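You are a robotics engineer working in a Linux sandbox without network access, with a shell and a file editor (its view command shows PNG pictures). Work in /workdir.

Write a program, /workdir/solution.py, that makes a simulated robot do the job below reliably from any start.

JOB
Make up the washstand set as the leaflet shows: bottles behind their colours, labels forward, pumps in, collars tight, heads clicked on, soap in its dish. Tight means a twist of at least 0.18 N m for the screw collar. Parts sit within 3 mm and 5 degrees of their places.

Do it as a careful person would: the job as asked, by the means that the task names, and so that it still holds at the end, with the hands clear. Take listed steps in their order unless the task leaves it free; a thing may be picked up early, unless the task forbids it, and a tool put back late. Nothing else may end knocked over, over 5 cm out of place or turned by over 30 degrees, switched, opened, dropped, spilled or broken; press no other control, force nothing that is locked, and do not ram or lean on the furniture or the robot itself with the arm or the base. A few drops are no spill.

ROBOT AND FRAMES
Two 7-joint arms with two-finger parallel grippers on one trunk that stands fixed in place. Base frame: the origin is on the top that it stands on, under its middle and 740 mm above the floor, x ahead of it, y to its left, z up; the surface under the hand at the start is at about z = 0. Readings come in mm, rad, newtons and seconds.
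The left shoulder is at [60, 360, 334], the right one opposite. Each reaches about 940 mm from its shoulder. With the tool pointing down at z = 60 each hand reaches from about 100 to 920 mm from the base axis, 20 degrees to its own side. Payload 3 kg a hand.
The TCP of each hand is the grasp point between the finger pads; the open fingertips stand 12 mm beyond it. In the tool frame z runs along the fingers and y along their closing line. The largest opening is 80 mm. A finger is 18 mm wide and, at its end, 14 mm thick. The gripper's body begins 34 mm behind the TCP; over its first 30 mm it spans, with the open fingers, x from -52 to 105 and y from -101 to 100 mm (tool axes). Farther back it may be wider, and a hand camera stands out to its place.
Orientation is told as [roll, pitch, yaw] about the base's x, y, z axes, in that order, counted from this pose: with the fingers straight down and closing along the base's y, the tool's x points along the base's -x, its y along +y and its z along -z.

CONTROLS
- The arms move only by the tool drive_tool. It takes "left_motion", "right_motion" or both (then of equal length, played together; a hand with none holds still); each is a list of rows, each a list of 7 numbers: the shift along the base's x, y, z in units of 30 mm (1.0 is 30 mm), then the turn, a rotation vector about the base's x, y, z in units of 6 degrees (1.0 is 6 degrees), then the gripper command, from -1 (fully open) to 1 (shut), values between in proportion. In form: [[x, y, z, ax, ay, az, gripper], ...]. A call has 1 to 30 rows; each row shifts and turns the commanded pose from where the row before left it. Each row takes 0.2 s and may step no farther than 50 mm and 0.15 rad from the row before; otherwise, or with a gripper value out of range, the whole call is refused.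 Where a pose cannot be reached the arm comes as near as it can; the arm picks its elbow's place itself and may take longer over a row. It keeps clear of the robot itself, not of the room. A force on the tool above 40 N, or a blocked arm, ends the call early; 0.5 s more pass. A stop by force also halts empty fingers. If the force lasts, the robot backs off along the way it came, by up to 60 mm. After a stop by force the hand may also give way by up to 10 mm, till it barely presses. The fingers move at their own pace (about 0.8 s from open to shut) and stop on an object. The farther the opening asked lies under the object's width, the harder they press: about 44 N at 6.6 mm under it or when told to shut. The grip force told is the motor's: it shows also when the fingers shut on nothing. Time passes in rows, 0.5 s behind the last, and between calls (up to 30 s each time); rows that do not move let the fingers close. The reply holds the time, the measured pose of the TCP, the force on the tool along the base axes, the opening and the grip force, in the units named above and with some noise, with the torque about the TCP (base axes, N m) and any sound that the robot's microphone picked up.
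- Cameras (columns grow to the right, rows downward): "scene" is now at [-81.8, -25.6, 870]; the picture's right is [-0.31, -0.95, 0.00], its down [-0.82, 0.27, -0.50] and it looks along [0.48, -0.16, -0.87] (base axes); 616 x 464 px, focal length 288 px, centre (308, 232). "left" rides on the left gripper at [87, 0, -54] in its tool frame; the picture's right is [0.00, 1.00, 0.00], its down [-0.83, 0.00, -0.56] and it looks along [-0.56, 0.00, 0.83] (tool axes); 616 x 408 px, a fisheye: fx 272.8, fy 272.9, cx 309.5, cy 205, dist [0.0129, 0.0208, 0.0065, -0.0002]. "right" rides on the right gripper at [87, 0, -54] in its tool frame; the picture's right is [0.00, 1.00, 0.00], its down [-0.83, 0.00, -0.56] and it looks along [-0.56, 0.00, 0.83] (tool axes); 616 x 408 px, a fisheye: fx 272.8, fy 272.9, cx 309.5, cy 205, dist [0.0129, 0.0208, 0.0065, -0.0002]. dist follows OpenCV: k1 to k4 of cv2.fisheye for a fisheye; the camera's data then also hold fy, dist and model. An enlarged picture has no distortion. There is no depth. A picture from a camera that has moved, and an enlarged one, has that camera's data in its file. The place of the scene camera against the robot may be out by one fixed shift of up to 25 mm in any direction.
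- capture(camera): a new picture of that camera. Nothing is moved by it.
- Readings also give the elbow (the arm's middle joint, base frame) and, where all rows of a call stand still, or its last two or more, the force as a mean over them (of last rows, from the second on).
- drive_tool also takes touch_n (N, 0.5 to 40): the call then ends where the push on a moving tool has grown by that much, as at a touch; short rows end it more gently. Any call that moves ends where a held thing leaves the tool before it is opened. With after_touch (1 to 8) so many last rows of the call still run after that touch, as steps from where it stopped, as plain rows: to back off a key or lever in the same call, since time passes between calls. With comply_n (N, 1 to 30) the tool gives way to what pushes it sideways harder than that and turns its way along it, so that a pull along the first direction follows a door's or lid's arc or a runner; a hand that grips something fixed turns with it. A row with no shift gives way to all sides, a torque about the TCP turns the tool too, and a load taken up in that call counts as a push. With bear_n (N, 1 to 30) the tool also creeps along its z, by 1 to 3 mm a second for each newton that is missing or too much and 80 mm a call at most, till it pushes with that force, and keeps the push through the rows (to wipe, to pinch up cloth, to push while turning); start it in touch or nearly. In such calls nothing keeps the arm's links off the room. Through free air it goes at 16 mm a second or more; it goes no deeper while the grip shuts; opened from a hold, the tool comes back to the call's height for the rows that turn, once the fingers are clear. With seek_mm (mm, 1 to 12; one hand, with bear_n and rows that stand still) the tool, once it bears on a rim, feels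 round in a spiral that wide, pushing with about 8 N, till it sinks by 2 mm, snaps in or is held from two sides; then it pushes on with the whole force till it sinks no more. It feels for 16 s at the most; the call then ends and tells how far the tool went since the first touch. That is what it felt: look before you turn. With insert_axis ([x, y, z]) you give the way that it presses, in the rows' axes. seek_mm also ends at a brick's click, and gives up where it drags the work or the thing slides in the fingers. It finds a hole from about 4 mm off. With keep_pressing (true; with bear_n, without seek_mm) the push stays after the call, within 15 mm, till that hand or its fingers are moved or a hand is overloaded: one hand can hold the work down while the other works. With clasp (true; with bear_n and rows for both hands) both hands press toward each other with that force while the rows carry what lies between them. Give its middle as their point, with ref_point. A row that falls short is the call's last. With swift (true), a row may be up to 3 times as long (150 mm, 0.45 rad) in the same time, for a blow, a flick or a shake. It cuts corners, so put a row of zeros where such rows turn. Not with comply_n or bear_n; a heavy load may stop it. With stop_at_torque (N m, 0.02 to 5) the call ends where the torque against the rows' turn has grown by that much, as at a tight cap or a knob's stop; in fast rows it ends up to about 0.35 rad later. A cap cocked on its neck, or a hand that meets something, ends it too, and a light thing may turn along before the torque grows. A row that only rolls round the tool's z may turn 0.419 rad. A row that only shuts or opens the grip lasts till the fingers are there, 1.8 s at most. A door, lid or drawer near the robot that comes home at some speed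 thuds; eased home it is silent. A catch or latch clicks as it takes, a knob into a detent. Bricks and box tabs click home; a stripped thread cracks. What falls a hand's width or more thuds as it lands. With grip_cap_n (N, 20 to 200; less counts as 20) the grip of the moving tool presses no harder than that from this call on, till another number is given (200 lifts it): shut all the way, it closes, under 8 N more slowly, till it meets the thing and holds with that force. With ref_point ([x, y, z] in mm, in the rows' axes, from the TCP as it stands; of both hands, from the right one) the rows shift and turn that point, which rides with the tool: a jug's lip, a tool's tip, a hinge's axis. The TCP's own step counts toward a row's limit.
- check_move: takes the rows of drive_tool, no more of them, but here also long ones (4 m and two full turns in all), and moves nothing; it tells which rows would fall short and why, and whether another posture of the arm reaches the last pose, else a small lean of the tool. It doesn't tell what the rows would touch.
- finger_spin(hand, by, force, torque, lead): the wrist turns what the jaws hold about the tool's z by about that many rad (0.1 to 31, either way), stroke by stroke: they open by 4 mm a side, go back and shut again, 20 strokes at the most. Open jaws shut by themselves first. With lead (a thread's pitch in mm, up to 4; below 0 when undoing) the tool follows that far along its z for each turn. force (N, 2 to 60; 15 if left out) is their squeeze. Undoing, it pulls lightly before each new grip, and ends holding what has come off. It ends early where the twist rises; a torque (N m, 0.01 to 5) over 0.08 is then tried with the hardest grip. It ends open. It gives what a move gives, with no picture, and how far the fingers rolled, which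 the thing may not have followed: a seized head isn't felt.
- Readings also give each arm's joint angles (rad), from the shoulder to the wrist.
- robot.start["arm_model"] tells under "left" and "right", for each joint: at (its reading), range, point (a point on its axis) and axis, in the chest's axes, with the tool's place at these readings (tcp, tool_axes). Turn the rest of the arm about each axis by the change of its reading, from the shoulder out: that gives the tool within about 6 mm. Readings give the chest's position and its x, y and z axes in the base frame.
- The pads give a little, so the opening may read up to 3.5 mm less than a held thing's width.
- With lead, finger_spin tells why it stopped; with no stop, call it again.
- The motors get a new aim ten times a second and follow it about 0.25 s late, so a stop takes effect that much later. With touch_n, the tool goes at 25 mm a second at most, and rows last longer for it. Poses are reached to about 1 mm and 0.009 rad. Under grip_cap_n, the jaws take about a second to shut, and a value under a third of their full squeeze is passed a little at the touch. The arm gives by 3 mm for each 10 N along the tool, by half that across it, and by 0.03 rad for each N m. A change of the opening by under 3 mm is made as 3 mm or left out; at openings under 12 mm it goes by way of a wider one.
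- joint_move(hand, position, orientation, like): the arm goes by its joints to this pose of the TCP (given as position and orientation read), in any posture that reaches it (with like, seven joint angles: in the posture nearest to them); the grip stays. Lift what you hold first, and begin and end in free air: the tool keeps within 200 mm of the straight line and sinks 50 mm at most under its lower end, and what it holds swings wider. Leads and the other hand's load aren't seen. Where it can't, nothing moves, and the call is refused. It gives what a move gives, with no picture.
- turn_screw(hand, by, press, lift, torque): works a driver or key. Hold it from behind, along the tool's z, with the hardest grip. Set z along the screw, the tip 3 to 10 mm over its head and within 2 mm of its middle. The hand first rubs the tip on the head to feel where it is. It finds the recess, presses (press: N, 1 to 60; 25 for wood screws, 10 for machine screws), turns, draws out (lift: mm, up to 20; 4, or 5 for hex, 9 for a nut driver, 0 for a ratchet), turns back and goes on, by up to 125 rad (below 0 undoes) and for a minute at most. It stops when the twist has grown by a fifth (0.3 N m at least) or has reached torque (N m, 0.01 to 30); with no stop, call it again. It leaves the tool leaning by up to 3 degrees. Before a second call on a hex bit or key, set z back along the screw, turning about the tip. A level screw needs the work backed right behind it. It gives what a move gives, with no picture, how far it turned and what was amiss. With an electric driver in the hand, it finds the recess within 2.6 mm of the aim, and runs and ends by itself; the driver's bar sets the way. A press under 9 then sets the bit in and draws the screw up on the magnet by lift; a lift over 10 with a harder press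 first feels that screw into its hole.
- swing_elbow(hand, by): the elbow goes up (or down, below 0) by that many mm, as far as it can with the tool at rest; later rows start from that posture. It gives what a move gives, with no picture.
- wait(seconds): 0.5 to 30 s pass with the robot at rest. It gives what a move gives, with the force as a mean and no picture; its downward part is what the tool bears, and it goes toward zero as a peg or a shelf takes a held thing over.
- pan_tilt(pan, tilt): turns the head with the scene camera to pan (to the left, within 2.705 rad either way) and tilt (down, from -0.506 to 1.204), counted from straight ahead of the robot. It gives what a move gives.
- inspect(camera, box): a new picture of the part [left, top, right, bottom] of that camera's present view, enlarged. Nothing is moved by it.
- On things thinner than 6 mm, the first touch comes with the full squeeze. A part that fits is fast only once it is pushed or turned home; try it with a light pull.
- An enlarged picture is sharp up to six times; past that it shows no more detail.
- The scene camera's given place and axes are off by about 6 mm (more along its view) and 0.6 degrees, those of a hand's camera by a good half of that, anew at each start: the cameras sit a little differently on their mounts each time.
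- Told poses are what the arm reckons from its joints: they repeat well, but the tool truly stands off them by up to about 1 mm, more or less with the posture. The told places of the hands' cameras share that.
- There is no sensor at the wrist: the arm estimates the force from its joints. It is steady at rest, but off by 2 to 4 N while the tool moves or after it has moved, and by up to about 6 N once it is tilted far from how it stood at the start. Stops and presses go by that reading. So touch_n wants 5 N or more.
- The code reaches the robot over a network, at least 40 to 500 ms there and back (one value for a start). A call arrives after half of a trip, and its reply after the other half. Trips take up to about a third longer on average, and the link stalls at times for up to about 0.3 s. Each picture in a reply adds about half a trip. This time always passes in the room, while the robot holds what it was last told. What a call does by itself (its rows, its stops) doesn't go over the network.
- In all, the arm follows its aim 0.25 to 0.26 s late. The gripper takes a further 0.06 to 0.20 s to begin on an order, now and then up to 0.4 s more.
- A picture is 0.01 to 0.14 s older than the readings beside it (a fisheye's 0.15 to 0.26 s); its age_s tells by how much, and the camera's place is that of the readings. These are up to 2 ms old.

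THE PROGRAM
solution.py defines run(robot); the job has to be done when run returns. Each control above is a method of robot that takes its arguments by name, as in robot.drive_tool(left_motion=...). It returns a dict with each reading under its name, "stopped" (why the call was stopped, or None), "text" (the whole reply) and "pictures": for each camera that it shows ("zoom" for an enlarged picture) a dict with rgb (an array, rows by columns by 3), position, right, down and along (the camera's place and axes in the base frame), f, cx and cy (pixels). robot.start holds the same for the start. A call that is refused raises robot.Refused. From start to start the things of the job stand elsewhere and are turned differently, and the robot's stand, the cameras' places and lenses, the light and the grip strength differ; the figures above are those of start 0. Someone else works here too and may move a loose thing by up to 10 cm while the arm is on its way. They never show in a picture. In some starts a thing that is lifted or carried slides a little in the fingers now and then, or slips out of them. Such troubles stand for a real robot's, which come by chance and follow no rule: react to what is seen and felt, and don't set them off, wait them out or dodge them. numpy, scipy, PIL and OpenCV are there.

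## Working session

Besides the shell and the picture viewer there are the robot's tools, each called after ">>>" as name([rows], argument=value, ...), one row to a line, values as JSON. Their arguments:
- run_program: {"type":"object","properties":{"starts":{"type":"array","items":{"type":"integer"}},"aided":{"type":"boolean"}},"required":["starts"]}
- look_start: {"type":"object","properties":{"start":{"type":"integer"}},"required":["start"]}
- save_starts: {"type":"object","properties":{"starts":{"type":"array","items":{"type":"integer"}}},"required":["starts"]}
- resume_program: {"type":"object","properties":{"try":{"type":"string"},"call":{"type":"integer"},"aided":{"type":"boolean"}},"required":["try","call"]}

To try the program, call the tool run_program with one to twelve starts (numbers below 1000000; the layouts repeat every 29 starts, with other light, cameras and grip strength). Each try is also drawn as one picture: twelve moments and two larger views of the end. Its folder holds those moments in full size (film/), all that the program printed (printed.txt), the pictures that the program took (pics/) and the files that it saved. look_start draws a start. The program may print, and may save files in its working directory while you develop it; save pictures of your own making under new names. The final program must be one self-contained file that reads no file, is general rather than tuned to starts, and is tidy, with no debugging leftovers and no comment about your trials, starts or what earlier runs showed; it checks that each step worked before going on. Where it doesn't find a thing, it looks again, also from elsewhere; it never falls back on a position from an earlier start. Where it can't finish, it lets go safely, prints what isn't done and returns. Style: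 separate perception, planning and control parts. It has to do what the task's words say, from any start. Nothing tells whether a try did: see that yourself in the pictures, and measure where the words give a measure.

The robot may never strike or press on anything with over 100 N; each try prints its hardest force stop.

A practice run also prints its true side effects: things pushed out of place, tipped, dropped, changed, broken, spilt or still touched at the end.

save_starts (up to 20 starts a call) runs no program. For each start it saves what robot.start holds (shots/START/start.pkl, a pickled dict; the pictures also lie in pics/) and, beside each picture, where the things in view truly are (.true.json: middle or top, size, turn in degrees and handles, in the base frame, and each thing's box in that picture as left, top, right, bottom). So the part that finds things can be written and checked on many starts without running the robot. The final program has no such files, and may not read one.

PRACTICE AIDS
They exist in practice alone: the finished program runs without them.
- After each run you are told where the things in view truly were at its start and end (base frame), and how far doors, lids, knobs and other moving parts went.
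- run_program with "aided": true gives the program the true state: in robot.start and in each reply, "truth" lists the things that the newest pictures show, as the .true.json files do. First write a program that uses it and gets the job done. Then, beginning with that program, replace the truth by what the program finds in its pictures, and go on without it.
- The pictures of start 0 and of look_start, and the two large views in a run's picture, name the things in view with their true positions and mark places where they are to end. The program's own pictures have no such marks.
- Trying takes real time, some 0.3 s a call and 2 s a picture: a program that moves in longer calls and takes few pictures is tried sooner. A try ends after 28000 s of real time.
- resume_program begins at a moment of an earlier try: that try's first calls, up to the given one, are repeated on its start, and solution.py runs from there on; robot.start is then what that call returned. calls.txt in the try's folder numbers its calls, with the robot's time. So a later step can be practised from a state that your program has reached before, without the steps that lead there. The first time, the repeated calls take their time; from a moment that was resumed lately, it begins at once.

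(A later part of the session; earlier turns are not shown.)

```bash
cd /workdir; sed -n 380,740p src/p6_job.py
```

```text
            if height < catch:
                break
            arm.trace([raised(arm.aim, 4), shifted(over, 1.7 * turn(2, angle)[:, 0])], step=4)
            height = self.lower(rise)
        return height

    def let_go(self, way=UP):
        """Opens the fingers a little and draws them off upward."""
        arm = self.arm
        if self.held:
            self.held.pose = arm.tool @ inverse(self.grasp)
        self.held = self.grasp = None
        if arm.opening == 0:
            arm.grip(min(80, arm.width + PUT_PLAY + 1))
        arm.glide(shifted(arm.aim, HOVER * way), step=10)

    def put_aside(self, seat=None):
        """Puts the load down in the open, or a pump into the stand. If it may have rolled over, it is found anew."""
        arm, part, lift = self.arm, self.held, self.held.kind.lift
        for _ in range(TRIES):
            goal = plan_aside(self.scene, part, self.grasp, arm.width, seat)
            self.bring(raised(goal @ self.grasp, lift))
            self.see_load()
            if distances(raised(goal @ self.grasp, lift), arm.tool) < 15:
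                break
        arm.settle(raised(goal @ self.grasp, lift))
        dbg('aside', part.name, goal[:3, 3], round(tilt_of(goal) / DEG))
        self.grope(lift, 12)
        self.let_go()
        part.pose = goal
        if tilt_of(goal) > DEG:
            self.forget(part)
            height, radius = part.kind.spots[0]
            self.examine(np.r_[place(goal, part.shape.bulk)[:2], height], radius, part.colour, [part.kind])

    def free_hand(self):
        """After a mishap, gets the hand empty and clear of the work."""
        arm = self.arm
        if self.held and arm.width > 3:
            with suppress(Trouble):
                arm.glide(raised(arm.aim, np.clip(270 - arm.aim[2, 3], 0, self.held.kind.lift)), step=8)
            for _ in range(2):
                with suppress(Trouble):
                    if self.held and arm.width > 3:
                        self.put_aside()
        part = self.held
        with suppress(Trouble):
            if part and arm.width > 3:
                arm.feel(raised(arm.aim, -arm.aim[2, 3]), step=5)
        with suppress(Trouble):
            if arm.opening == 0 or arm.aim[2, 3] < 200:
                self.let_go()
        self.forget(part)


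# mm beside and above its goal, and degrees; collars and heads are set straight when they are fastened
SEATED_WITHIN = {BOTTLES: (4, 4, 3.5), INSERTS: (4, 3.5, 15), COLLARS: (7, 10, 20), HEADS: (4, 10, 15),
                 SOAPS: (2.8, 3, 4)}


class Washstand(Worker):
    """Makes up the set, step by step."""

    def __init__(self, robot):
        super().__init__(robot)
        self.stacks = {pocket: [] for pocket in (0, 1, 2, 'dish')}      # the seated parts, from the lowest up

    def seat_for(self, kind, pocket):
        caddy, stack = self.caddy, self.stacks[pocket]
        if kind is SOAPS:
            rim = rectangle(*DISH[:2], 35, 24, LEDGE_TOP)[:, 0]
            return Seat(caddy, DISH, caddy, HOVER, 3, rim, [], [], slant=0.22)
        if kind is BOTTLES:
            middle = np.array((POCKET_X[pocket], POCKET_Y, POCKET_FLOOR))
            return Seat(caddy, middle, caddy, HOVER, 4, rectangle(*middle[:2], 40, 40, BLOCK_TOP)[:, 0], [], [])
        if kind is INSERTS:
            shoulders = rectangle(0, 0, 24, 24, 88)[:, 0]
            return Seat(stack[0], NECK_TOP * UP, caddy, 120, 3.5, shoulders, stack[:1], [self.scene.stand])
        stem = np.vstack([ring(4, z, 4) for z in (16, 25, 34)])
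        if kind is COLLARS:
            return Seat(stack[1], (COLLAR_LOOSE - NECK_TOP) * UP, caddy, 52, 10, stem, stack[:2], [])
        return Seat(stack[1], (HEAD_HOME - NECK_TOP) * UP, caddy, 28, 10, np.vstack([stem, ring(13, 5, 4)]), stack[:3], [])

    def fetch(self, kind, colour, seat):
        """Takes up the part that goes most easily to the seat. One that can't go there well is first put aside."""
        def plans():
            direct = [plan for part in parts if part.upright and part.front_known
                      for plan in plan_transfers(scene, part, seat)]
            if any(plan.cost < DETOUR + 6 for plan in direct):
                return direct
            return direct + [plan for part in parts if not (direct and (kind is INSERTS or part in detoured))
                             for plan in plan_rescue(scene, part, seat.hosts + seat.sources)]
        scene, detoured = self.scene, []
        for _ in range(TRIES + 2):
            parts = scene.loose(kind, colour)
            if not parts:
                raise Trouble(f'no {colour} {kind.name} was found')
            if not parts[0].front_known:
                self.find_label(parts[0], [])
            try:
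                plan = self.reach_for(plans)
            except Trouble:
                self.forget(*parts)
                raise
            self.take(plan)
            if plan.direct:
                return
            self.put_aside(seat)
            detoured.append(plan.part)
        raise Trouble(f'the {kind.name} cannot be brought to its place')

    def look_into(self, seat, kind, colour):
        """The part that has been left or has fallen in a seat on a bottle, if there is one."""
        points = place(seat.goal(), box_corners(box(25, 25, (0, 30))))
        picture = self.look_at(points, 15, distance=170, lowest=230)
        if kind is HEADS and shows_stem(picture, seat.host):
            return None
        fits = [fit_pose([picture], kind.shape, colour, raised(seat.goal(), height) @ flat_pose(0, 0, 0, angle * DEG),
                         (3, 3, 3, 0.1, 0.1, 0.3 if kind.look_alike else 1e-4), self.scene.screens(), COARSE[2:] + FINE)
                for height in (0, 6) for angle in range(0, kind.look_alike or 1, 30)]
        best = max(fits, key=lambda fit: fit.score)
        dbg('in seat', kind.name, round(best.score, 2), round(best.sharp, 2), (best.pose - seat.goal())[:3, 3])
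        return self.scene.add_part(kind, colour, best.pose) if best.certain else None

    def install(self, kind, pocket):
        """Sees that a part of this kind gets to its place, and checks that it is there."""
        seat, colour = self.seat_for(kind, pocket), self.colours[pocket] if kind is BOTTLES else kind.colours[0]
        part = seat.hosts and self.scene.missing(kind, colour) > 0 and self.look_into(seat, kind, colour)
        if not part:
            self.fetch(kind, colour, seat)
            part = self.set_in(seat)
        if not part.fast:
            self.check_seat(part, seat, self.view_of(part))
        part.seated = True
        self.stacks[pocket].append(part)
        if part.fast:
            self.measure(self.view_of(part), part, seat.goal())

    def set_in(self, seat):
        """Sets the load in its seat, pushes a head home and lets go. Tells the part."""
        arm, kind = self.arm, self.held.kind
        part, snaps = self.held, arm.snaps
        for _ in range(2):
            self.aim_load(seat)
            height = self.grope(seat.rise, seat.catch, seat.way())
            if height < seat.catch:
                break
            arm.glide(shifted(arm.aim, (seat.rise - height) * seat.way()), step=10)
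        else:
            raise Trouble(f'the {part.name} does not go into its place')
        if kind is HEADS and arm.snaps == snaps:
            push_home(arm)
        self.let_go(seat.way())
        part.fast = kind is HEADS and arm.snaps > snaps
        part.pose = raised(seat.goal(), 4 * (kind is HEADS and not part.fast))
        return part

    def check_seat(self, part, seat, picture):
        """Makes sure that a part sits squarely in its place."""
        if part.kind is SOAPS:
            seat.refit(picture, self.scene)
        aside, above, *angles = self.measure(picture, part, seat.goal())
        if (np.array((aside, above, max(np.abs(angles)) / DEG)) > SEATED_WITHIN[part.kind]).any():
            raise Trouble(f'the {part.name} does not sit well in its place')

    def view_of(self, part):
        """An enlarged picture of a part in the set, from where the hand is."""
        corners = part.corners
        corners[:, 2] = np.maximum(corners[:, 2], part.pose[2, 3])
        return self.arm.zoom(corners, 15)

    def measure(self, picture, part, goal):
        """Fits a part in its place. Tells how far it is beside and above its goal, its tilt and its turn."""
        height, tilt = (0.5, 0.02) if part.fast else (3, 0.05)
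        slack = (3, 3, height, tilt, tilt, 0.2 if part.kind.look_alike else 1e-4)
        fit = fit_pose([picture], part.shape, part.colour, part.pose, slack, self.scene.screens(part), COARSE[2:] + FINE)
        shift, spin = (fit.pose - goal)[:3, 3], wrap(yaw_of(fit.pose) - yaw_of(goal)) * bool(part.kind.look_alike)
        dbg('check', part.name, 'score', round(fit.score, 2), 'sharp', round(fit.sharp, 2), 'seen', round(fit.seen, 2), 'shift', shift, 'tilt', round(tilt_of(fit.pose) / DEG, 1), 'spin', round(spin / DEG, 1), vs_truth(part, fit.pose))
        if fit.score < LIKELY or fit.sharp < 0.55:
            if not part.seated:
                self.forget(part)
            raise Trouble(f'the {part.name} is not seen in its place')
        part.pose = fit.pose
        return np.linalg.norm(shift[:2]), shift[2], tilt_of(fit.pose), spin

    def check_labels(self):
        """Looks at the bottles' fronts, where the arm can. A bottle that shows no label there counts as loose."""
        bottles = [self.stacks[pocket][0] for pocket in range(3)]
        try:
            picture = self.look_at_sides(bottles, [0])
        except Trouble:
            return
        for pocket, bottle in enumerate(bottles):
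            sign = label_signs([picture], bottle, self.scene.screens(bottle))[0]
            dbg('front', bottle.name, sign)
            if sign < 0.25:
                bottle.seated = bottle.front_known = False
                self.stacks[pocket].clear()
                raise Trouble(f'the label of the {bottle.name} is not in front')

    def tighten(self, pocket):
        """Screws a collar down till it is tight and seen to be low. If it isn't, it is eased back and turned anew.

        The look may err a little, so it counts for less once the thread's whole length has been turned.
        """
        def tight():
            return flat_pose(*stack[1].pose[:2, 3], POCKET_FLOOR + COLLAR_TIGHT)

        def locate(height):
            fit = fit_pose([self.view_of(collar)], COLLAR, collar.colour, raised(tight(), height),
                           (2, 2, 1.5, 0.02, 0.02, 1e-4), self.scene.screens(collar), COARSE[3:] + FINE)
            dbg('locate', round(fit.score, 2), round(fit.sharp, 2), round(fit.seen, 2), (fit.pose - raised(tight(), height))[:3, 3], vs_truth(collar, fit.pose))
            if fit.certain:
                collar.pose = fit.pose
                stack[1].pose = flat_pose(*collar.middle[:2], POCKET_FLOOR + NECK_TOP)
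            return tight()

        arm, stack = self.arm, self.stacks[pocket]
        collar = stack[2]
        grasp, angle = plan_strokes(self.scene, stack, collar)
        dbg('strokes of', round(angle / DEG), 'lean', round(np.degrees(np.arctan2(grasp[2, 0], -grasp[2, 2]))))
        allowed = 1.2
        for attempt in range(TRIES):
            height = np.clip((collar.pose - tight())[2, 3], 0, COLLAR_LOOSE - COLLAR_TIGHT)
            self.travel(raised(tight() @ grasp, height + HOVER), 46)
            self.descend(raised(tight() @ grasp, height), collar)
            twisted, whole_way = screw_down(arm, tight(), locate, grasp, angle, height, ease=attempt > 0)
            arm.glide(raised(arm.aim, HOVER), step=10)
            collar.pose = raised(tight(), 1.5)
            _, above, tilt, _ = self.measure(self.view_of(collar), collar, tight())
            stack[1].pose = flat_pose(*collar.middle[:2], POCKET_FLOOR + NECK_TOP)
            if twisted and above < allowed and tilt < 6 * DEG:
                collar.fast = True
                return
            allowed = 2.6 if whole_way else allowed
        raise Trouble('the collar does not get tight')

    def regrip(self, stack, start, goal):
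        """Grips the top part of a stack and leads it from one level pose to another."""
        arm, part = self.arm, stack[-1]
        grasp, width = plan_regrip(self.scene, stack, start, goal)
        self.travel(raised(start @ grasp, HOVER), min(80, width + PICK_PLAY))
        self.descend(start @ grasp, part)
        arm.grip(0, grip_cap_n=part.kind.squeeze)
        if arm.width < width / 2:
            raise Gone(f'the grip missed the {part.name}')
        shift, angle = (goal - start)[:3, 3], wrap(yaw_of(goal) - yaw_of(start))
        arm.trace([shifted(spun(start @ grasp, start[:3, 3], share * angle), share * shift)
                   for share in np.linspace(0, 1, 8)[1:]])

    def straighten(self, stack):
        """Sets a bottle upright by the top of its stack if it has been tipped and stays wedged in its pocket."""
        picture, top = self.look_at(stack[0].corners, 25, lowest=230), stack[-1]
        move = lean_of(picture, stack[0], self.scene.screens(*stack))
        if move is not None:
            goal, grip = flat_pose(*top.pose[:3, 3], yaw_of(top.pose)), place(top.pose, top.kind.grip_height * UP)
            self.regrip(stack, shifted(goal, place(move, grip) - grip), goal)
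            self.let_go()

    def click(self, pocket):
        """Grips a head on its pump again, turns its spout to the front and pushes it home if it isn't yet."""
        arm, stack = self.arm, self.stacks[pocket]
        head, snaps = stack[3], arm.snaps
        start, goal = (flat_pose(*head.pose[:3, 3], yaw_of(thing.pose)) for thing in (head, self.caddy))
        self.regrip(stack, start, goal)
        if not head.fast:
            push_home(arm)
        self.let_go()
        head.fast |= arm.snaps > snaps
        goal[2, 3] = POCKET_FLOOR + HEAD_HOME
        head.pose = raised(goal, 4 * (not head.fast))
        head.fast |= self.measure(self.view_of(head), head, goal)[1] < 1
        if not self.is_done(head):
            raise Trouble('the spout does not point to the front' if head.fast else 'the head does not click on')

    def is_done(self, part):
        """Whether a part in the set needs no more work."""
        if part.kind is HEADS and abs(wrap(yaw_of(part.pose) - yaw_of(self.caddy.pose))) > 3 * DEG:
            return False
        return part.fast or part.kind not in (COLLARS, HEADS)

    def review(self):
        """Looks once more at the heads and the soap. A soap that is amiss counts as loose."""
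        for pocket, stack in self.stacks.items():
            part = stack[-1]
            picture = self.look_at(part.corners, 25, distance=170, lowest=230)
            if pocket == 'dish':
                stack.pop().seated = False
                self.check_seat(part, self.seat_for(SOAPS, pocket), picture)
                part.seated = True
                stack.append(part)
            else:
                self.measure(picture, part, part.pose)
                if not self.is_done(part):
                    raise Trouble('a spout does not point to the front')

    def work(self):
        """Does, in the leaflet's order, all steps that are not done yet."""
        pockets = sorted(range(3), key=lambda k: radius_of(place(self.caddy.pose, (POCKET_X[k], POCKET_Y, 0))))
        for stack in filter(None, map(self.stacks.get, pockets)):
            with suppress(NoWay):
                self.straighten(stack)
        if not any(self.stacks.values()):
            for part in hemmed_in(self.scene, self.caddy):
                if plan_rescue(self.scene, part, []):
                    self.take(self.reach_for(lambda: plan_rescue(self.scene, part, [])))
                    self.put_aside()
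        for level, (kind, fasten) in enumerate(((BOTTLES, None), (INSERTS, None), (COLLARS, self.tighten),
                                                (HEADS, self.click))):
            if kind is INSERTS and not any(stack[1:] for stack in self.stacks.values()):
                self.check_labels()
            for pocket in pockets:
                stack = self.stacks[pocket]
                if len(stack) == level:
                    self.install(kind, pocket)
                try:
                    if not self.is_done(stack[level]):
                        fasten(pocket)
                except Gone:
                    self.forget(stack.pop())
                    raise
        if not self.stacks['dish']:
            self.install(SOAPS, 'dish')
        self.review()

    def undone(self):
        """The steps that are still open, in words."""
        steps = []
        for pocket in range(3):
            stack, name = self.stacks[pocket], self.colours[pocket] if self.colours else f'no. {pocket + 1}'
            for level, kind in enumerate((BOTTLES, INSERTS, COLLARS, HEADS)):
                if level >= len(stack) or not self.is_done(stack[level]):
                    steps.append(f'{kind.name} ({name})')
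        return steps + ['soap'] * (not self.stacks['dish'])

    def make_up(self):
        with suppress(Trouble):
            self.arm.glide(raised(self.arm.tool, max(0, 380 - self.arm.tool[2, 3])))
        for _ in range(MISHAPS):
            try:
                self.survey()
                self.work()
                print('The washstand set is made up.')
                return
            except Trouble as trouble:
                print(f'Mishap: {trouble}.')
                dbg('TROUBLE', trouble)
                self.scene.barred.append(self.arm.aim)
                self.free_hand()
        print('Not done:', ', '.join(self.undone()) or 'the last look over the set')


def run(robot):
    Washstand(robot).make_up()
```

```bash
cd /workdir; cat src/p4_plan.py
```

```text
# ======================================================================================
# Planning
# ======================================================================================

SHOULDER, LEFT_SHOULDER = np.array([[60.0, -360.0, 334.0], [60.0, 360.0, 334.0]])
JOINT_RANGE = np.array([[-2.862, -1.728, -2.862, 0.105, -2.862, -0.576, -3.648],
                        [2.862, 1.728, 2.862, 3.037, 2.862, 3.124, 2.077]])
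JOINT_RESERVE = np.array([0.1, 0.1, 0.1, 0.02, 0.1, 0.08, 0.08])
PAD_DEPTH = 3.0              # the pads' middle lies this far beyond the TCP
FOOT_ROOM = 23.0             # the robot refuses to bring its hand nearer than this to the arm's foot
FAR = 60.0                   # clearances beyond this count alike


def azimuth_of(points):
    return np.arctan2(points[..., 1] - SHOULDER[1], points[..., 0] - SHOULDER[0])


def radius_of(points):
    return np.linalg.norm(points[..., :2] - SHOULDER[:2], axis=-1)


def heading_of(tool):
    return np.arctan2(-tool[..., 0, 1], tool[..., 1, 1])


def distances(tools, tool):
    """How far tool poses are from one pose, in mm; a turn counts by what it does to the hand's ends."""
    return np.linalg.norm((tools - tool)[..., :3, :], axis=-2) @ (100, 100, 0, 1)


def arm_frames(joints):
    """The tool's pose, the elbow, the wrist and the wrist's bending axis for rows of joint angles."""
    q1, q2, q3, q4, q5, q6, q7 = joints.T
    upper_arm = turn(2, q1) @ turn(1, q2) @ turn(2, q3)
    forearm = upper_arm @ turn(1, q4)
    hand = forearm @ turn(2, q5) @ turn(1, q6)
    elbow = SHOULDER + upper_arm @ (82.5, 0, 316)
    wrist = elbow + forearm @ (-82.5, 0, 384)
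    return make_pose(wrist + hand @ (-88, 0, 207), hand @ turn(2, q7)), elbow, wrist, hand[..., 1]


def own_gaps(joints):
    """How much room the forearm and the hand leave to the arm's own shoulder and column."""
    tools, elbow, wrist, axis = arm_frames(joints)
    hinge = 72 * turn(2, joints[:, 0])[:, :, 1]
    shoulder = SHOULDER + np.stack([hinge, -hinge] + [0 * hinge - drop * UP for drop in (0, 80, 160)])
    balls = [(0.75 * wrist + 0.25 * elbow + 80 * axis, 104), (wrist + 60 * axis, 143), (wrist - 45 * axis, 124)]
    balls += [(tools[:, :3] @ (*centre, 1), reach) for centre, reach in (
        ((0, 0, -215), 146), ((0, 75, -75), 144), ((0, -75, -75), 144), ((90, 0, -65), 134))]
    return np.min([np.linalg.norm(shoulder - centre, axis=2).min(0) - reach for centre, reach in balls], 0)


def postures(tools):
    """For each tool pose the easiest joint angles that reach it, and how strained they are (inf: none do).

    The last joint is tried all over its range; the other six then follow in closed form.
    """
    if len(tools) > 300:
        return tuple(map(np.concatenate, zip(*map(postures, np.array_split(tools, 2)))))
    tip, middle = tools[:, :3, 3], JOINT_RANGE.mean(0)
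    q7 = (azimuth_of(tip) - heading_of(tools))[:, None] + np.tile(np.arange(-180, 180, 6) * DEG, 2)
    branch = np.repeat((1, -1), q7.shape[1] // 2)
    hand = tools[:, None, :3, :3] @ turn(2, -q7)
    span = tip[:, None] - hand @ (-88, 0, 207) - SHOULDER
    upper, lower = np.hypot(82.5, 316), np.hypot(82.5, 384)
    with np.errstate(invalid='ignore'):
        q4 = (np.arccos(((span ** 2).sum(2) - upper ** 2 - lower ** 2) / (2 * upper * lower))
              + np.arctan2(82.5, 316) + np.arctan2(82.5, 384))
        in_forearm = turn(1, -q4) @ (82.5, 0, 316) + (-82.5, 0, 384)
        x, y, z = np.einsum('nkij,nki->jnk', hand, span)
        q6 = branch * np.arccos(in_forearm[..., 2] / np.hypot(x, z)) - np.arctan2(x, z)
        q5 = np.arctan2(0, in_forearm[..., 0]) - np.arctan2(y, x * np.cos(q6) + z * np.sin(q6))
        arm = hand @ turn(1, -q6) @ turn(2, -q5) @ turn(1, -q4)
        side = np.where(arm[..., 2, 0] > 0, -1, 1)
        q1 = np.arctan2(side * arm[..., 1, 2], side * arm[..., 0, 2])
        q2 = side * np.arccos(np.clip(arm[..., 2, 2], -1, 1))
        q3 = np.arctan2(side * arm[..., 2, 1], -side * arm[..., 2, 0])
        joints = middle + wrap(np.stack([q1, q2, q3, q4, q5, q6, q7], -1) - middle)
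        spare = np.minimum(joints - JOINT_RANGE[0], JOINT_RANGE[1] - joints) / JOINT_RESERVE
        strain = (2 * ramp(spare, 4, 1).sum(2) + 0.4 * q3 ** 2 + joints[..., 4] ** 2
                  + 20 * ramp((arm @ (82.5, 0, 316))[..., 2], 200, 0))
        strain[~(spare > 1).all(2)] = np.inf
    live = np.isfinite(strain)
    room = own_gaps(joints[live])
    strain[live] += np.where(room > 2, 2 * ramp(room, 30, 0), np.inf)
    rows, best = np.arange(len(tools)), strain.argmin(1)
    return np.nan_to_num(joints[rows, best]), strain[rows, best]


def box_gaps(tools, boxes, points, as_drums=False, far=FAR):
    """For each tool pose, the least distance from the boxes that ride on it to the points."""
    gaps = np.full(len(tools), far)
    boxes = np.array(boxes, np.float32)
    low, high = boxes[:, 0].min(0) - far, boxes[:, 1].max(0) + far
    for index, tool in enumerate(tools):
        local = ((points - tool[:3, 3]) @ tool[:3, :3]).astype(np.float32)
        if as_drums:
            local[:, 0], local[:, 1] = np.hypot(local[:, 0], local[:, 1]), 0
        local = local[((local > low) & (local < high)).all(1)]
        if len(local):
            beyond = np.maximum(boxes[:, 0, None] - local, local - boxes[:, 1, None])
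            distances = np.linalg.norm(np.maximum(beyond, 0), axis=2) + np.minimum(beyond.max(2), 0)
            gaps[index] = min(far, distances.min())
    return gaps


def forearm_gaps(joints, points):
    """For each posture, the least distance to the points from the wrist's hub, a drum, and from the forearm."""
    def squares(centres):
        return (centres ** 2).sum(1)[:, None] + (points ** 2).sum(1) - 2 * centres @ points.T
    _, elbow, wrist, axis = arm_frames(joints)
    hub = wrist + 33 * axis
    along = axis @ points.T - (hub * axis).sum(1)[:, None]
    beyond = np.maximum([np.sqrt(abs(squares(hub) - along ** 2)) - 55, abs(along) - 92], 0)
    gaps = [np.hypot(*beyond).min(1, initial=FAR), hub[:, 2] - 55 * np.hypot(*axis.T[:2]) - 92 * abs(axis[:, 2])]
    for share, aside in ((0.3, 60), (0.3, -40), (0.6, 20), (0.6, -20)):
        centres = wrist + share * (elbow - wrist) + aside * axis
        gaps += [np.sqrt(squares(centres).min(1, initial=1e6)) - 66, centres[:, 2] - 66]
    return np.min(gaps, 0)


def table_gaps(tools, boxes):
    corners = np.vstack([box_corners(extent) for extent in boxes])
    return (tools[:, 2, :3] @ corners.T).min(1) + tools[:, 2, 3]


class Obstacles:
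    """The things that the arm has to miss. Hosts are those that the fingers work on; way is how the hand rises."""

    def __init__(self, scene, without=None, hosts=(), way=UP):
        def skins(group):
            return np.vstack([place(thing.pose, thing.shape.skin) for thing in group])
        self.all, self.foreign = skins(scene.others(without)), skins(scene.others(without, *hosts))
        self.tall = self.all[(self.all[:, 2] > 90) & (radius_of(self.all) > 110)]
        self.foot, self.barred, self.way = skins([scene.foot]), scene.barred, way

    def clearance(self, tools, joints, opening, load=None):
        """The least gap from fingers, hand, forearm and load (its grasp and boxes) to anything."""
        if not len(tools):
            return np.zeros(0)
        low, high = tools[:, :3, 3].min(0), tools[:, :3, 3].max(0)

        def near(points, reach):
            return points[np.linalg.norm(points - np.clip(points, low, high), axis=1) < reach + FAR]
        fingers = finger_boxes(opening)
        gaps = [box_gaps(tools, fingers, near(self.foreign, 80)), table_gaps(tools, fingers) + 3,
                box_gaps(tools, HAND_BOXES, near(self.all, 180)), table_gaps(tools, HAND_BOXES),
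                box_gaps(tools, HAND_BOXES, near(self.foot, 180), far=FAR + FOOT_ROOM) - FOOT_ROOM,
                box_gaps(tools, WRIST_DRUMS, near(self.tall, 300), as_drums=True)]
        if load:
            carried = tools @ inverse(load[0])
            gaps += [box_gaps(carried, load[1], near(self.foreign, 140)), table_gaps(carried, load[1])]
        return np.min(gaps + [forearm_gaps(joints, near(self.tall, 480))], 0)

    def costs(self, tools, opening, rises=(0,), least=2.5):
        """How awkward each tool pose is, also when lifted by the rises; inf where it can't be had."""
        costs = np.zeros(len(tools))
        for rise in rises:
            live = np.flatnonzero(np.isfinite(costs))
            lifted = shifted(tools[live], rise * self.way)
            joints, strain = postures(lifted)
            gaps, reached = np.zeros(len(live)), np.isfinite(strain)
            gaps[reached] = self.clearance(lifted[reached], joints[reached], opening)
            for tool in self.barred:
                strain += 15 * ramp(distances(lifted, tool), 110, 30)
            costs[live] = np.where(gaps > least, np.maximum(costs[live], strain + 30 / np.maximum(gaps, 1)), np.inf)
        return costs


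@dataclass
class Grasps:
    """Ways to hold a part. Those of one family are alike once the part is in its place."""
    poses: np.ndarray        # the tool in the part's frame
    widths: np.ndarray
    families: np.ndarray
    costs: np.ndarray


def tip_drop(lean):
    """How far the fingertips reach below the pads' middle at a lean in degrees."""
    return 9 * np.cos(lean * DEG) + 9.5 * abs(np.sin(lean * DEG))


def grasps_of(kind, cramped=False):
    """The grasps on a standing part, or the wider choice for one that is hard to get at."""
    grips, leans, depths, offsets = kind.grips, kind.leans, (0,), (0,)
    if cramped:
        leans, depths, offsets = range(-32, 57, 3), (0, 4), (-7, 7)
        if not kind.look_alike:
            grips = [(heading + aside, *rest) for heading, *rest in grips for aside in (-5, 0, 5)]
    spout = np.vstack([tube((0, -y, 17.8), (0, -y - 1, 17.8), 3.3) for y in range(13, 36, 3)])
    rows, families = [], {}
    for (heading, width, y, cost), lean, depth, offset in itertools.product(grips, leans, depths, offsets):
        rotation = tool_rotation(heading * DEG, lean * DEG)
        pads = (0, y, max(kind.grip_height, kind.tip_floor + tip_drop(lean))) + offset * turn(2, heading * DEG)[:, 0]
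        pose = make_pose(pads - (PAD_DEPTH + depth) * rotation[:, 2], rotation)
        if kind is HEADS and y == 0 and box_gaps(pose[None], finger_boxes(width), spout)[0] < 1:
            continue
        mirrored = kind.symmetry == 180 and heading >= 180
        family = (heading % kind.symmetry if kind.symmetry else 0, -y if mirrored else y, lean, depth, offset)
        rows.append((pose, width, families.setdefault(family, len(families)), cost + (lean / 18) ** 2 + depth / 2))
    return Grasps(*map(np.array, zip(*rows)))


def fallen_grasps(part):
    """The grasps on a part that has fallen over, with the fingers closing on the level and clear of its floor."""
    axis, rows = part.pose[:3, 2], []
    for point, line, width in part.kind.holds:
        across = part.pose[:3, :3] @ line
        if abs(across[2]) > 0.72:
            continue
        if abs(axis[2]) < 0.7 and not line[2]:
            across = np.cross(axis, UP)
        for side, lean in itertools.product((0, np.pi), range(-35, 56, 5)):
            rotation, pads = tool_rotation(np.arctan2(-across[0], across[1]) + side, lean * DEG), place(part.pose, point)
            pads[2] = max(pads[2], max(part.floor, 0) + 0.5 + tip_drop(lean))
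            tool = make_pose(pads - PAD_DEPTH * rotation[:, 2], rotation)
            rows.append((inverse(part.pose) @ tool, width, 0, (lean / 30) ** 2))
    return Grasps(*map(np.array, zip(*rows)))


def grasp_costs(obstacles, grasps, pose, play, rises, wanted=None):
    """The cost of each grasp on a part at this pose, with the fingers so much wider than the part."""
    tools = pose @ grasps.poses
    usable = np.full(len(tools), True) if wanted is None else wanted
    costs = np.full(len(tools), np.inf)
    for width in set(grasps.widths[usable]):
        group = usable & (grasps.widths == width)
        costs[group] = obstacles.costs(tools[group], min(80, width + play), rises)
    return costs


def best_pairs(grasps, picks, puts):
    """(cost, grasp to pick with, grasp to put down with) for each family, the cheapest first."""
    pairs = []
    for family in set(grasps.families):
        members = np.flatnonzero(grasps.families == family)
        pick, put = members[picks[members].argmin()], members[puts[members].argmin()]
        pairs.append((picks[pick] + puts[put] + grasps.costs[pick], pick, put))
    return sorted(pair for pair in pairs if np.isfinite(pair[0]))


def routes_over(start, goal):
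    """The straight way between two postures, then ways that pass ever higher over the table."""
    yield [start, goal]
    for height, reach in itertools.product((155, 225, 265, 315, 370, 430), (700, 430)):
        overs = arm_frames(np.array([start, goal]))[0]
        overs[:, 2, 3] = np.maximum(overs[:, 2, 3], height)
        radii, outward = radius_of(overs[:, :3, 3]), turn(2, azimuth_of(overs[:, :3, 3]))[:, :, 0]
        overs[:, :3, 3] -= np.maximum(radii - reach, 0)[:, None] * outward
        for _ in range(5):
            joints, strain = postures(overs)
            overs[:, :3, 3] += 25 * (strain > 3)[:, None] * outward
        if np.isfinite(strain).all():
            yield [start, *joints, goal]


def search_route(is_free, start, goal):
    """A way between two postures from two random trees that grow toward easy postures and toward each other."""
    random = np.random.default_rng(0)
    azimuths = random.uniform(-1.5, 1.7, 300)
    easy, strain = postures(np.array([
        make_pose(place(flat_pose(*SHOULDER[:2], 0, azimuth), random.uniform((280, 0, 100), (600, 0, 450))),
                  tool_rotation(random.uniform(-np.pi, np.pi), random.uniform(-0.4, 0.4))) for azimuth in azimuths]))
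    trees = [[[start]], [[goal]]]        # a node is the whole way to it
    for index, target in enumerate(easy[strain < 4]):
        own, other = trees[index % 2], trees[1 - index % 2]
        for _ in range(4):
            way = min(own, key=lambda way: np.linalg.norm(way[-1] - target))
            step = way[-1] + random.uniform(0.15, 0.9) * unit(unit(target - way[-1]) + random.normal(0, 0.25, 7))
            if not is_free([way[-1], step]):
                break
            own.append(way + [step])
            rest = min(other, key=lambda way: np.linalg.norm(way[-1] - step))
            if is_free([step, rest[-1]]):
                route = own[-1] + rest[::-1]
                return route[::-1] if index % 2 else route
    return None


def way_out(is_free, room, start):
    """Postures that lead out of a cramped one, by small random steps toward more room, height and ease."""
    def ease(joints):
        tools = arm_frames(joints)[0]
        return (np.minimum(room(tools, joints), 35) + 0.5 * np.minimum(own_gaps(joints), 35)
                + 0.25 * np.minimum(tools[:, 2, 3], 280) + 0.15 * np.minimum(radius_of(tools[:, :3, 3]), 360)
< truncated lines 289-325 >
    lowest = table_gaps(end_tools @ inverse(load[0]), load[1]) if load else end_tools[:, 2, 3] - 12
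    hang = (end_tools[:, 2, 3] - lowest).max()

    def is_free(route):
        samples = np.vstack([np.linspace(a, b, 2 + int((abs(b - a) / (*6 * [0.05], 0.15)).max()))
                             for a, b in zip(route, route[1:])])
        tools = arm_frames(samples)[0]
        under_way = np.linalg.norm(tools[:, None, :2, 3] - end_tools[:, :2, 3], axis=2).min(1) > 40
        if (((samples < JOINT_RANGE[0] + 0.01) | (samples > JOINT_RANGE[1] - 0.01)).any()
                or own_gaps(samples).min() < own_room or -tools[:, 2, 2].max() < steepest
                or (tools[under_way, 2, 3] - hang < floor).any()):
            return False
        wanted = np.minimum(end_gaps, 0.7 * end_gaps) + margin / 300 * distances(tools[:, None], end_tools) - 2
        wanted = np.minimum(margin, wanted.min(1))
        return all((room(tools[part], samples[part]) >= wanted[part]).all() for part in (np.s_[2::6], np.s_[:]))

    for floor, margin in ((NECK_TOP + 12, 25), (0, 25), (0, 9)):
        route = next(filter(is_free, routes_over(start, goal)), None)
        if not route and not floor:
            out, home = (way_out(is_free, room, end) for end in ends)
            middle = next(filter(is_free, routes_over(out[-1], home[-1])), None) or search_route(is_free, out[-1], home[-1])
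            route = middle and out[:-1] + middle + home[-2::-1]
        if route:
            return shortened(route, is_free)
    raise NoWay('there is no free way for the arm')


def view_poses(target, distance, headings, leans):
    """Tool poses from which the camera has the target in the part of its view that is free of the fingers."""
    rotations = np.array([tool_rotation(heading, lean) for heading in headings for lean in leans])
    sight = np.array([-np.sin(24 * DEG), 0, np.cos(24 * DEG)])
    return make_pose(target - rotations @ (CAMERA_IN_TOOL[:3, 3] + distance * sight), rotations)


def survey_poses(variant):
    """Tool poses high over the table whose pictures together show all of it. Each variant has its own."""
    stations = [(-62, 21), (-40, -6), (-18, 21), (4, -6), (26, 21), (44, -6), (70, -2), (70, 21)]
    aside, reach, height = [(0, 330, 380), (-10, 390, 370), (8, 360, 340)][variant % 3]
    return [make_pose(place(flat_pose(*SHOULDER[:2], 0, (azimuth + aside) * DEG), (reach, 0, height)),
                      tool_rotation((azimuth + aside) * DEG, lean * DEG)) for azimuth, lean in stations]


def plan_view(scene, joints, points, distance=230, heading=None, leans=(-10, 5, 20, 35), lowest=175, normals=None):
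    """A tool pose near the present posture with a clear view of the points, about from the heading if given.

    Points that have normals are only seen from the side that they face.
    """
    headings = np.arange(0, 360, 30) * DEG if heading is None else heading + np.arange(-45, 46, 15) * DEG
    obstacles, screens, best = Obstacles(scene), scene.screens(), (np.inf, None)
    for farther in (0, 60, 130):
        tools = view_poses(points.mean(0), distance + farther, headings, np.array(leans) * DEG)
        costs = obstacles.costs(tools, 80, least=18) + np.where(tools[:, 2, 3] < lowest, np.inf, farther / 15)
        costs += 0.5 * np.linalg.norm(postures(tools)[0] - joints, axis=1) + 20 * ramp(tools[:, 0, 3], 100, 0)
        if heading is not None:
            costs += 4 * abs(wrap(heading_of(tools) - heading))
        for cost, tool in zip(costs[costs < best[0]], tools[costs < best[0]]):
            eye = place(tool, CAMERA_IN_TOOL[:3, 3])
            unseen = blocked(eye, points + 0.1 * (eye - points), screens)
            if normals is not None:
                unseen |= (unit(eye - points) * normals).sum(1) < 0.3
            if unseen.mean() < 0.85 and cost + 30 * unseen.mean() < best[0]:
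                best = (cost + 30 * unseen.mean(), tool)
    if best[1] is None:
        raise NoWay('there is no place to look from')
    return best[1]


PICK_PLAY, PUT_PLAY = 16, 10         # by so much the fingers open wider than the part
LOW_HOVER = 10
DETOUR = 14                          # the cost of putting a part down on its way
LAID, FLIPPED = 60, 120              # the cost of leaving it on its side, or upside down


@dataclass
class Transfer:
    """A way to take a part: the tool in the part's frame when it grips, and as it counts from then on."""
    cost: float
    part: Thing
    pick: np.ndarray
    put: np.ndarray
    width: float
    direct: bool = True      # the part can go on to its seat without being put down
    cramped: bool = False    # the hand has room only close to the grasp

    @property
    def hover(self):
        return LOW_HOVER if self.cramped else HOVER

    @property
    def lift(self):
        return LOW_HOVER if self.cramped else self.part.kind.lift


def pick_costs(scene, part, grasps, hosts, wanted=None, cramped=False):
    hosts = [part] + [host for host in hosts if np.linalg.norm((host.middle - part.middle)[:2]) < host.shape.radius]
    rises = (0, LOW_HOVER) if cramped else {0, HOVER, part.kind.lift}
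    return grasp_costs(Obstacles(scene, hosts=hosts), grasps, part.pose, PICK_PLAY, rises, wanted)


def put_costs(scene, part, grasps, seat, wanted=None):
    obstacles = Obstacles(scene, part, seat.hosts, seat.way())
    return grasp_costs(obstacles, grasps, seat.goal(), PUT_PLAY, {0, HOVER, seat.rise}, wanted)


def plan_transfers(scene, part, seat):
    """The ways to take an upright part straight to its seat, one for each family of grasps."""
    grasps = grasps_of(part.kind)
    picks = pick_costs(scene, part, grasps, seat.hosts + seat.sources)
    puts = put_costs(scene, part, grasps, seat, np.isin(grasps.families, grasps.families[np.isfinite(picks)]))
    return [Transfer(cost, part, grasps.poses[pick], grasps.poses[put], grasps.widths[pick])
            for cost, pick, put in best_pairs(grasps, picks, puts)]


def open_places(scene, part, count=5):
    """A few bare places on the table that are easy to reach and far from the other things."""
    things = Obstacles(scene, part).all
    room = cKDTree(things[things[:, 2] < 300, :2]).query(scene.bare)[0]
    merits = (np.minimum(room, 120) - 0.15 * abs(radius_of(scene.bare) - 450)
              - 0.03 * np.linalg.norm(scene.bare - part.pose[:2, 3], axis=1))
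    chosen = []
    for index in np.argsort(-merits):
        if room[index] > 50 and all(np.linalg.norm(scene.bare[index] - other) > 60 for other in chosen):
            chosen.append(scene.bare[index])
    return [(*spot, 0) for spot in chosen[:count]]


def ways_to_rest(part, grasp, width):
    """(cost, pose) for the ways in which the table lets a part be put down with this grasp, the best first.

    Best is upright, or so nearly that the part falls onto its foot; next, on its side.
    """
    fingers, rests = grasp[:3, 2], []
    for cost, down, spare in ((0, -UP, part.kind.rights), (LAID, unit(fingers * (1, 1, 0)), 15), (FLIPPED, UP, 0)):
        for miss in range(0, spare + 1, 5) if down @ fingers > -0.5 and down @ down > 0.5 else ():
            below = down + np.tan(miss * DEG) * unit(fingers - (fingers @ down) * down)
            rest = part.shape.resting(unit(below))
            tool = (rest @ grasp)[None]
            fall = max(0, -table_gaps(tool, finger_boxes(width))[0])
            if unit(below) @ fingers > 0.45 and fall < 4 and table_gaps(tool, HAND_BOXES)[0] + fall > 4:
                topple = place(rest, part.shape.bulk)[2] / 2 if cost else 0
                rests.append((cost + miss / 3 + fall + topple, raised(rest, fall)))
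    return rests


def aside_poses(scene, part, grasp, width):
    """(cost, pose) for where a part held by this grasp can be let go: in the open, or a pump in its stand."""
    obstacles, places = Obstacles(scene, part), open_places(scene, part)
    for cost, rest in ways_to_rest(part, grasp, width):
        spots = places
        if part.kind is INSERTS and tilt_of(rest) < DEG:
            spots = [(hole - rest)[:3, 3] for hole in scene.holes() if not scene.part_at(hole[:3, 3], part)]
        if spots:
            goals = np.array([flat_pose(*spot, yaw * DEG) @ rest for spot in spots for yaw in ALL_ROUND[::2]])
            costs = obstacles.costs(goals @ grasp, min(80, width + PUT_PLAY), (0, part.kind.lift))
            costs += cost + np.repeat(np.arange(len(spots)), len(goals) // len(spots))
            if np.isfinite(costs.min()):
                return [(costs[index], goals[index]) for index in np.argsort(costs)[:np.isfinite(costs).sum()]]
    return []


def plan_aside(scene, part, grasp, width, seat=None):
    """The pose in which to put a part down for a while, such that it then gets on well: onto its foot, or to a seat."""
    def to_foot(pose):
        moved.pose = pose
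        return (pick_costs(later, moved, grasps, [], wanted) + grasps.costs).min()

    def to_seat(pose):
        moved.pose = flat_pose(*pose[:2, 3], 0, yaw_of(pose))
        pairs = best_pairs(grasps, pick_costs(later, moved, grasps, [], wanted), puts)
        return pairs[0][0] if pairs else np.inf

    choices = aside_poses(scene, part, grasp, width)
    if not choices:
        raise Trouble(f'there is no place to put the {part.name} down')
    later, moved = copy.copy(scene), copy.copy(part)
    later.things, moved.pose = scene.others(part) + [moved], choices[0][1]
    if tilt_of(moved.pose) > 45 * DEG:
        grasps, onward = fallen_grasps(moved), to_foot
        state = LAID if tilt_of(moved.pose) < 135 * DEG else FLIPPED
        wanted = np.array([any(cost < state for cost, _ in ways_to_rest(part, *hold))
                           for hold in zip(grasps.poses, grasps.widths)])
    elif seat and part.kind is not INSERTS and part.front_known:
        grasps, onward, choices = grasps_of(part.kind), to_seat, choices[:24]
        puts = put_costs(scene, part, grasps, seat)
        wanted = np.isin(grasps.families, grasps.families[np.isfinite(puts)])
    else:
        return moved.pose
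    return min(choices, key=lambda choice: choice[0] + min(99, onward(choice[1])))[1]


def hemmed_in(scene, caddy):
    """The small loose parts that will be much harder to grip once the bottles stand in the caddy with their pumps."""
    def cost(state, part):
        grasps = grasps_of(part.kind) if part.upright else fallen_grasps(part)
        return (pick_costs(state, part, grasps, []) + grasps.costs).min()
    later = copy.copy(scene)
    later.things = scene.others(*scene.loose(BOTTLES), *scene.loose(INSERTS))
    for x, (shape, height) in itertools.product(POCKET_X, ((BOTTLE, 0), (INSERT, NECK_TOP))):
        later.add('', shape, caddy.pose @ flat_pose(x, POCKET_Y, POCKET_FLOOR + height))
    return [part for kind in (COLLARS, HEADS, SOAPS) for part in scene.loose(kind)
            if np.linalg.norm(part.middle - caddy.middle) < 240 and cost(later, part) >= max(12, cost(scene, part) + 2)]


def plan_rescue(scene, part, hosts):
    """The best ways, if there are any, to take a part such that it can be put down in the open, upright if it can."""
    plans = []
    for cramped in (False, True):
        if cramped and (any(plan.cost < 2 * DETOUR + 10 for plan in plans) or part.pose[2, 3] > 100):
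            break
        grasps = grasps_of(part.kind, cramped) if part.upright else fallen_grasps(part)
        leans = (180 - tilt_of(grasps.poses) / DEG) * part.upright
        costs = pick_costs(scene, part, grasps, hosts, cramped=cramped) + grasps.costs + np.maximum(leans - 40, 0) / 4
        choices = [(costs[index] + rest[0], index) for index in np.argsort(costs)[:min(150, np.isfinite(costs).sum())]
                   for rest in ways_to_rest(part, grasps.poses[index], grasps.widths[index])[:1]]
        for hope, index in sorted(choices)[:25]:
            grasp, width = grasps.poses[index], grasps.widths[index]
            for cost, _ in aside_poses(scene, part, grasp, width)[:1]:
                plans.append(Transfer(costs[index] + cost * (not part.upright) + DETOUR + 10 * cramped,
                                      part, grasp, grasp, width, False, cramped))
            if plans and plans[-1].cramped == cramped and plans[-1].cost < hope + DETOUR + 10 * cramped + 20:
                break
    return plans


def peep_pose(obstacles, tool, opening, load, points, poor):
    """A pose at or beside the given one from which the load leaves the points in view, unlike the poor ones."""
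    away = turn(2, heading_of(tool))[:, 0]
    tools = np.array([spun(shifted(tool, aside * away + up * UP), tool[:3, 3], angle * DEG)
                      for angle in (0, 25, -25, 45, -45)[:5 if poor else 1]
                      for aside, up in ((0, 0), (15, 0), (30, 0), (30, 20), (45, 15), (0, 30), (60, 25))])
    joints, strain = postures(tools)
    gaps = obstacles.clearance(tools, joints, opening, load)
    costs = np.arange(len(tools)) * 0.02 + sum(abs(wrap(heading_of(tools) - heading_of(pose))) < 0.3 for pose in poor)
    for index, pose in enumerate(tools):
        screens = [(pose, hand_screens(opening)), (pose @ inverse(load[0]), np.array(load[1]) + [[-3], [3]])]
        costs[index] += blocked(place(pose, CAMERA_IN_TOOL[:3, 3]), points, screens).mean()
    costs[1:][np.isinf(strain[1:]) | (gaps[1:] < min(8, gaps[0] - 0.5))] = np.inf
    return tools[costs.argmin()]


def plan_strokes(scene, stack, collar):
    """The tool in the collar's frame at the start of a clockwise stroke, and the angle free for the stroke."""
    grasps, obstacles = grasps_of(COLLARS), Obstacles(scene, hosts=stack)
    grasps.poses = raised(grasps.poses, 1.5)
    tight = flat_pose(*collar.pose[:2, 3], POCKET_FLOOR + COLLAR_TIGHT)
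    costs = grasp_costs(obstacles, grasps, tight, 12, (0, HOVER)) + grasps.costs
    wrists = postures(tight @ grasps.poses)[0][:, 6]
    best = (np.inf, None, 0)
    for family in set(grasps.families):
        members = np.flatnonzero(grasps.families == family)
        for first, steps in itertools.product(range(len(members)), (2, 3, 4, 6, 8)):
            span = members[(first - np.arange(steps + 1)) % len(members)]
            cost = costs[span].max() + 30 / steps
            if cost < best[0] and (abs(np.diff(wrists[span])) < 0.7).all():
                best = (cost, grasps.poses[span[0]], steps * 2 * np.pi / len(members))
    if best[1] is None:
        raise Trouble('there is no room to turn the collar')
    return best[1:]


def plan_regrip(scene, stack, start, goal):
    """The grasp, and its width, with which the top part of a stack can be led from one pose to another."""
    grasps, obstacles = grasps_of(stack[-1].kind), Obstacles(scene, hosts=stack)
    costs = grasps.costs + sum(grasp_costs(obstacles, grasps, pose, PICK_PLAY, (0, HOVER)) for pose in (start, goal))
    if np.isinf(costs.min()):
        raise Trouble(f'there is no room to grip the {stack[-1].name} in the set')
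    return grasps.poses[costs.argmin()], grasps.widths[costs.argmin()]
```

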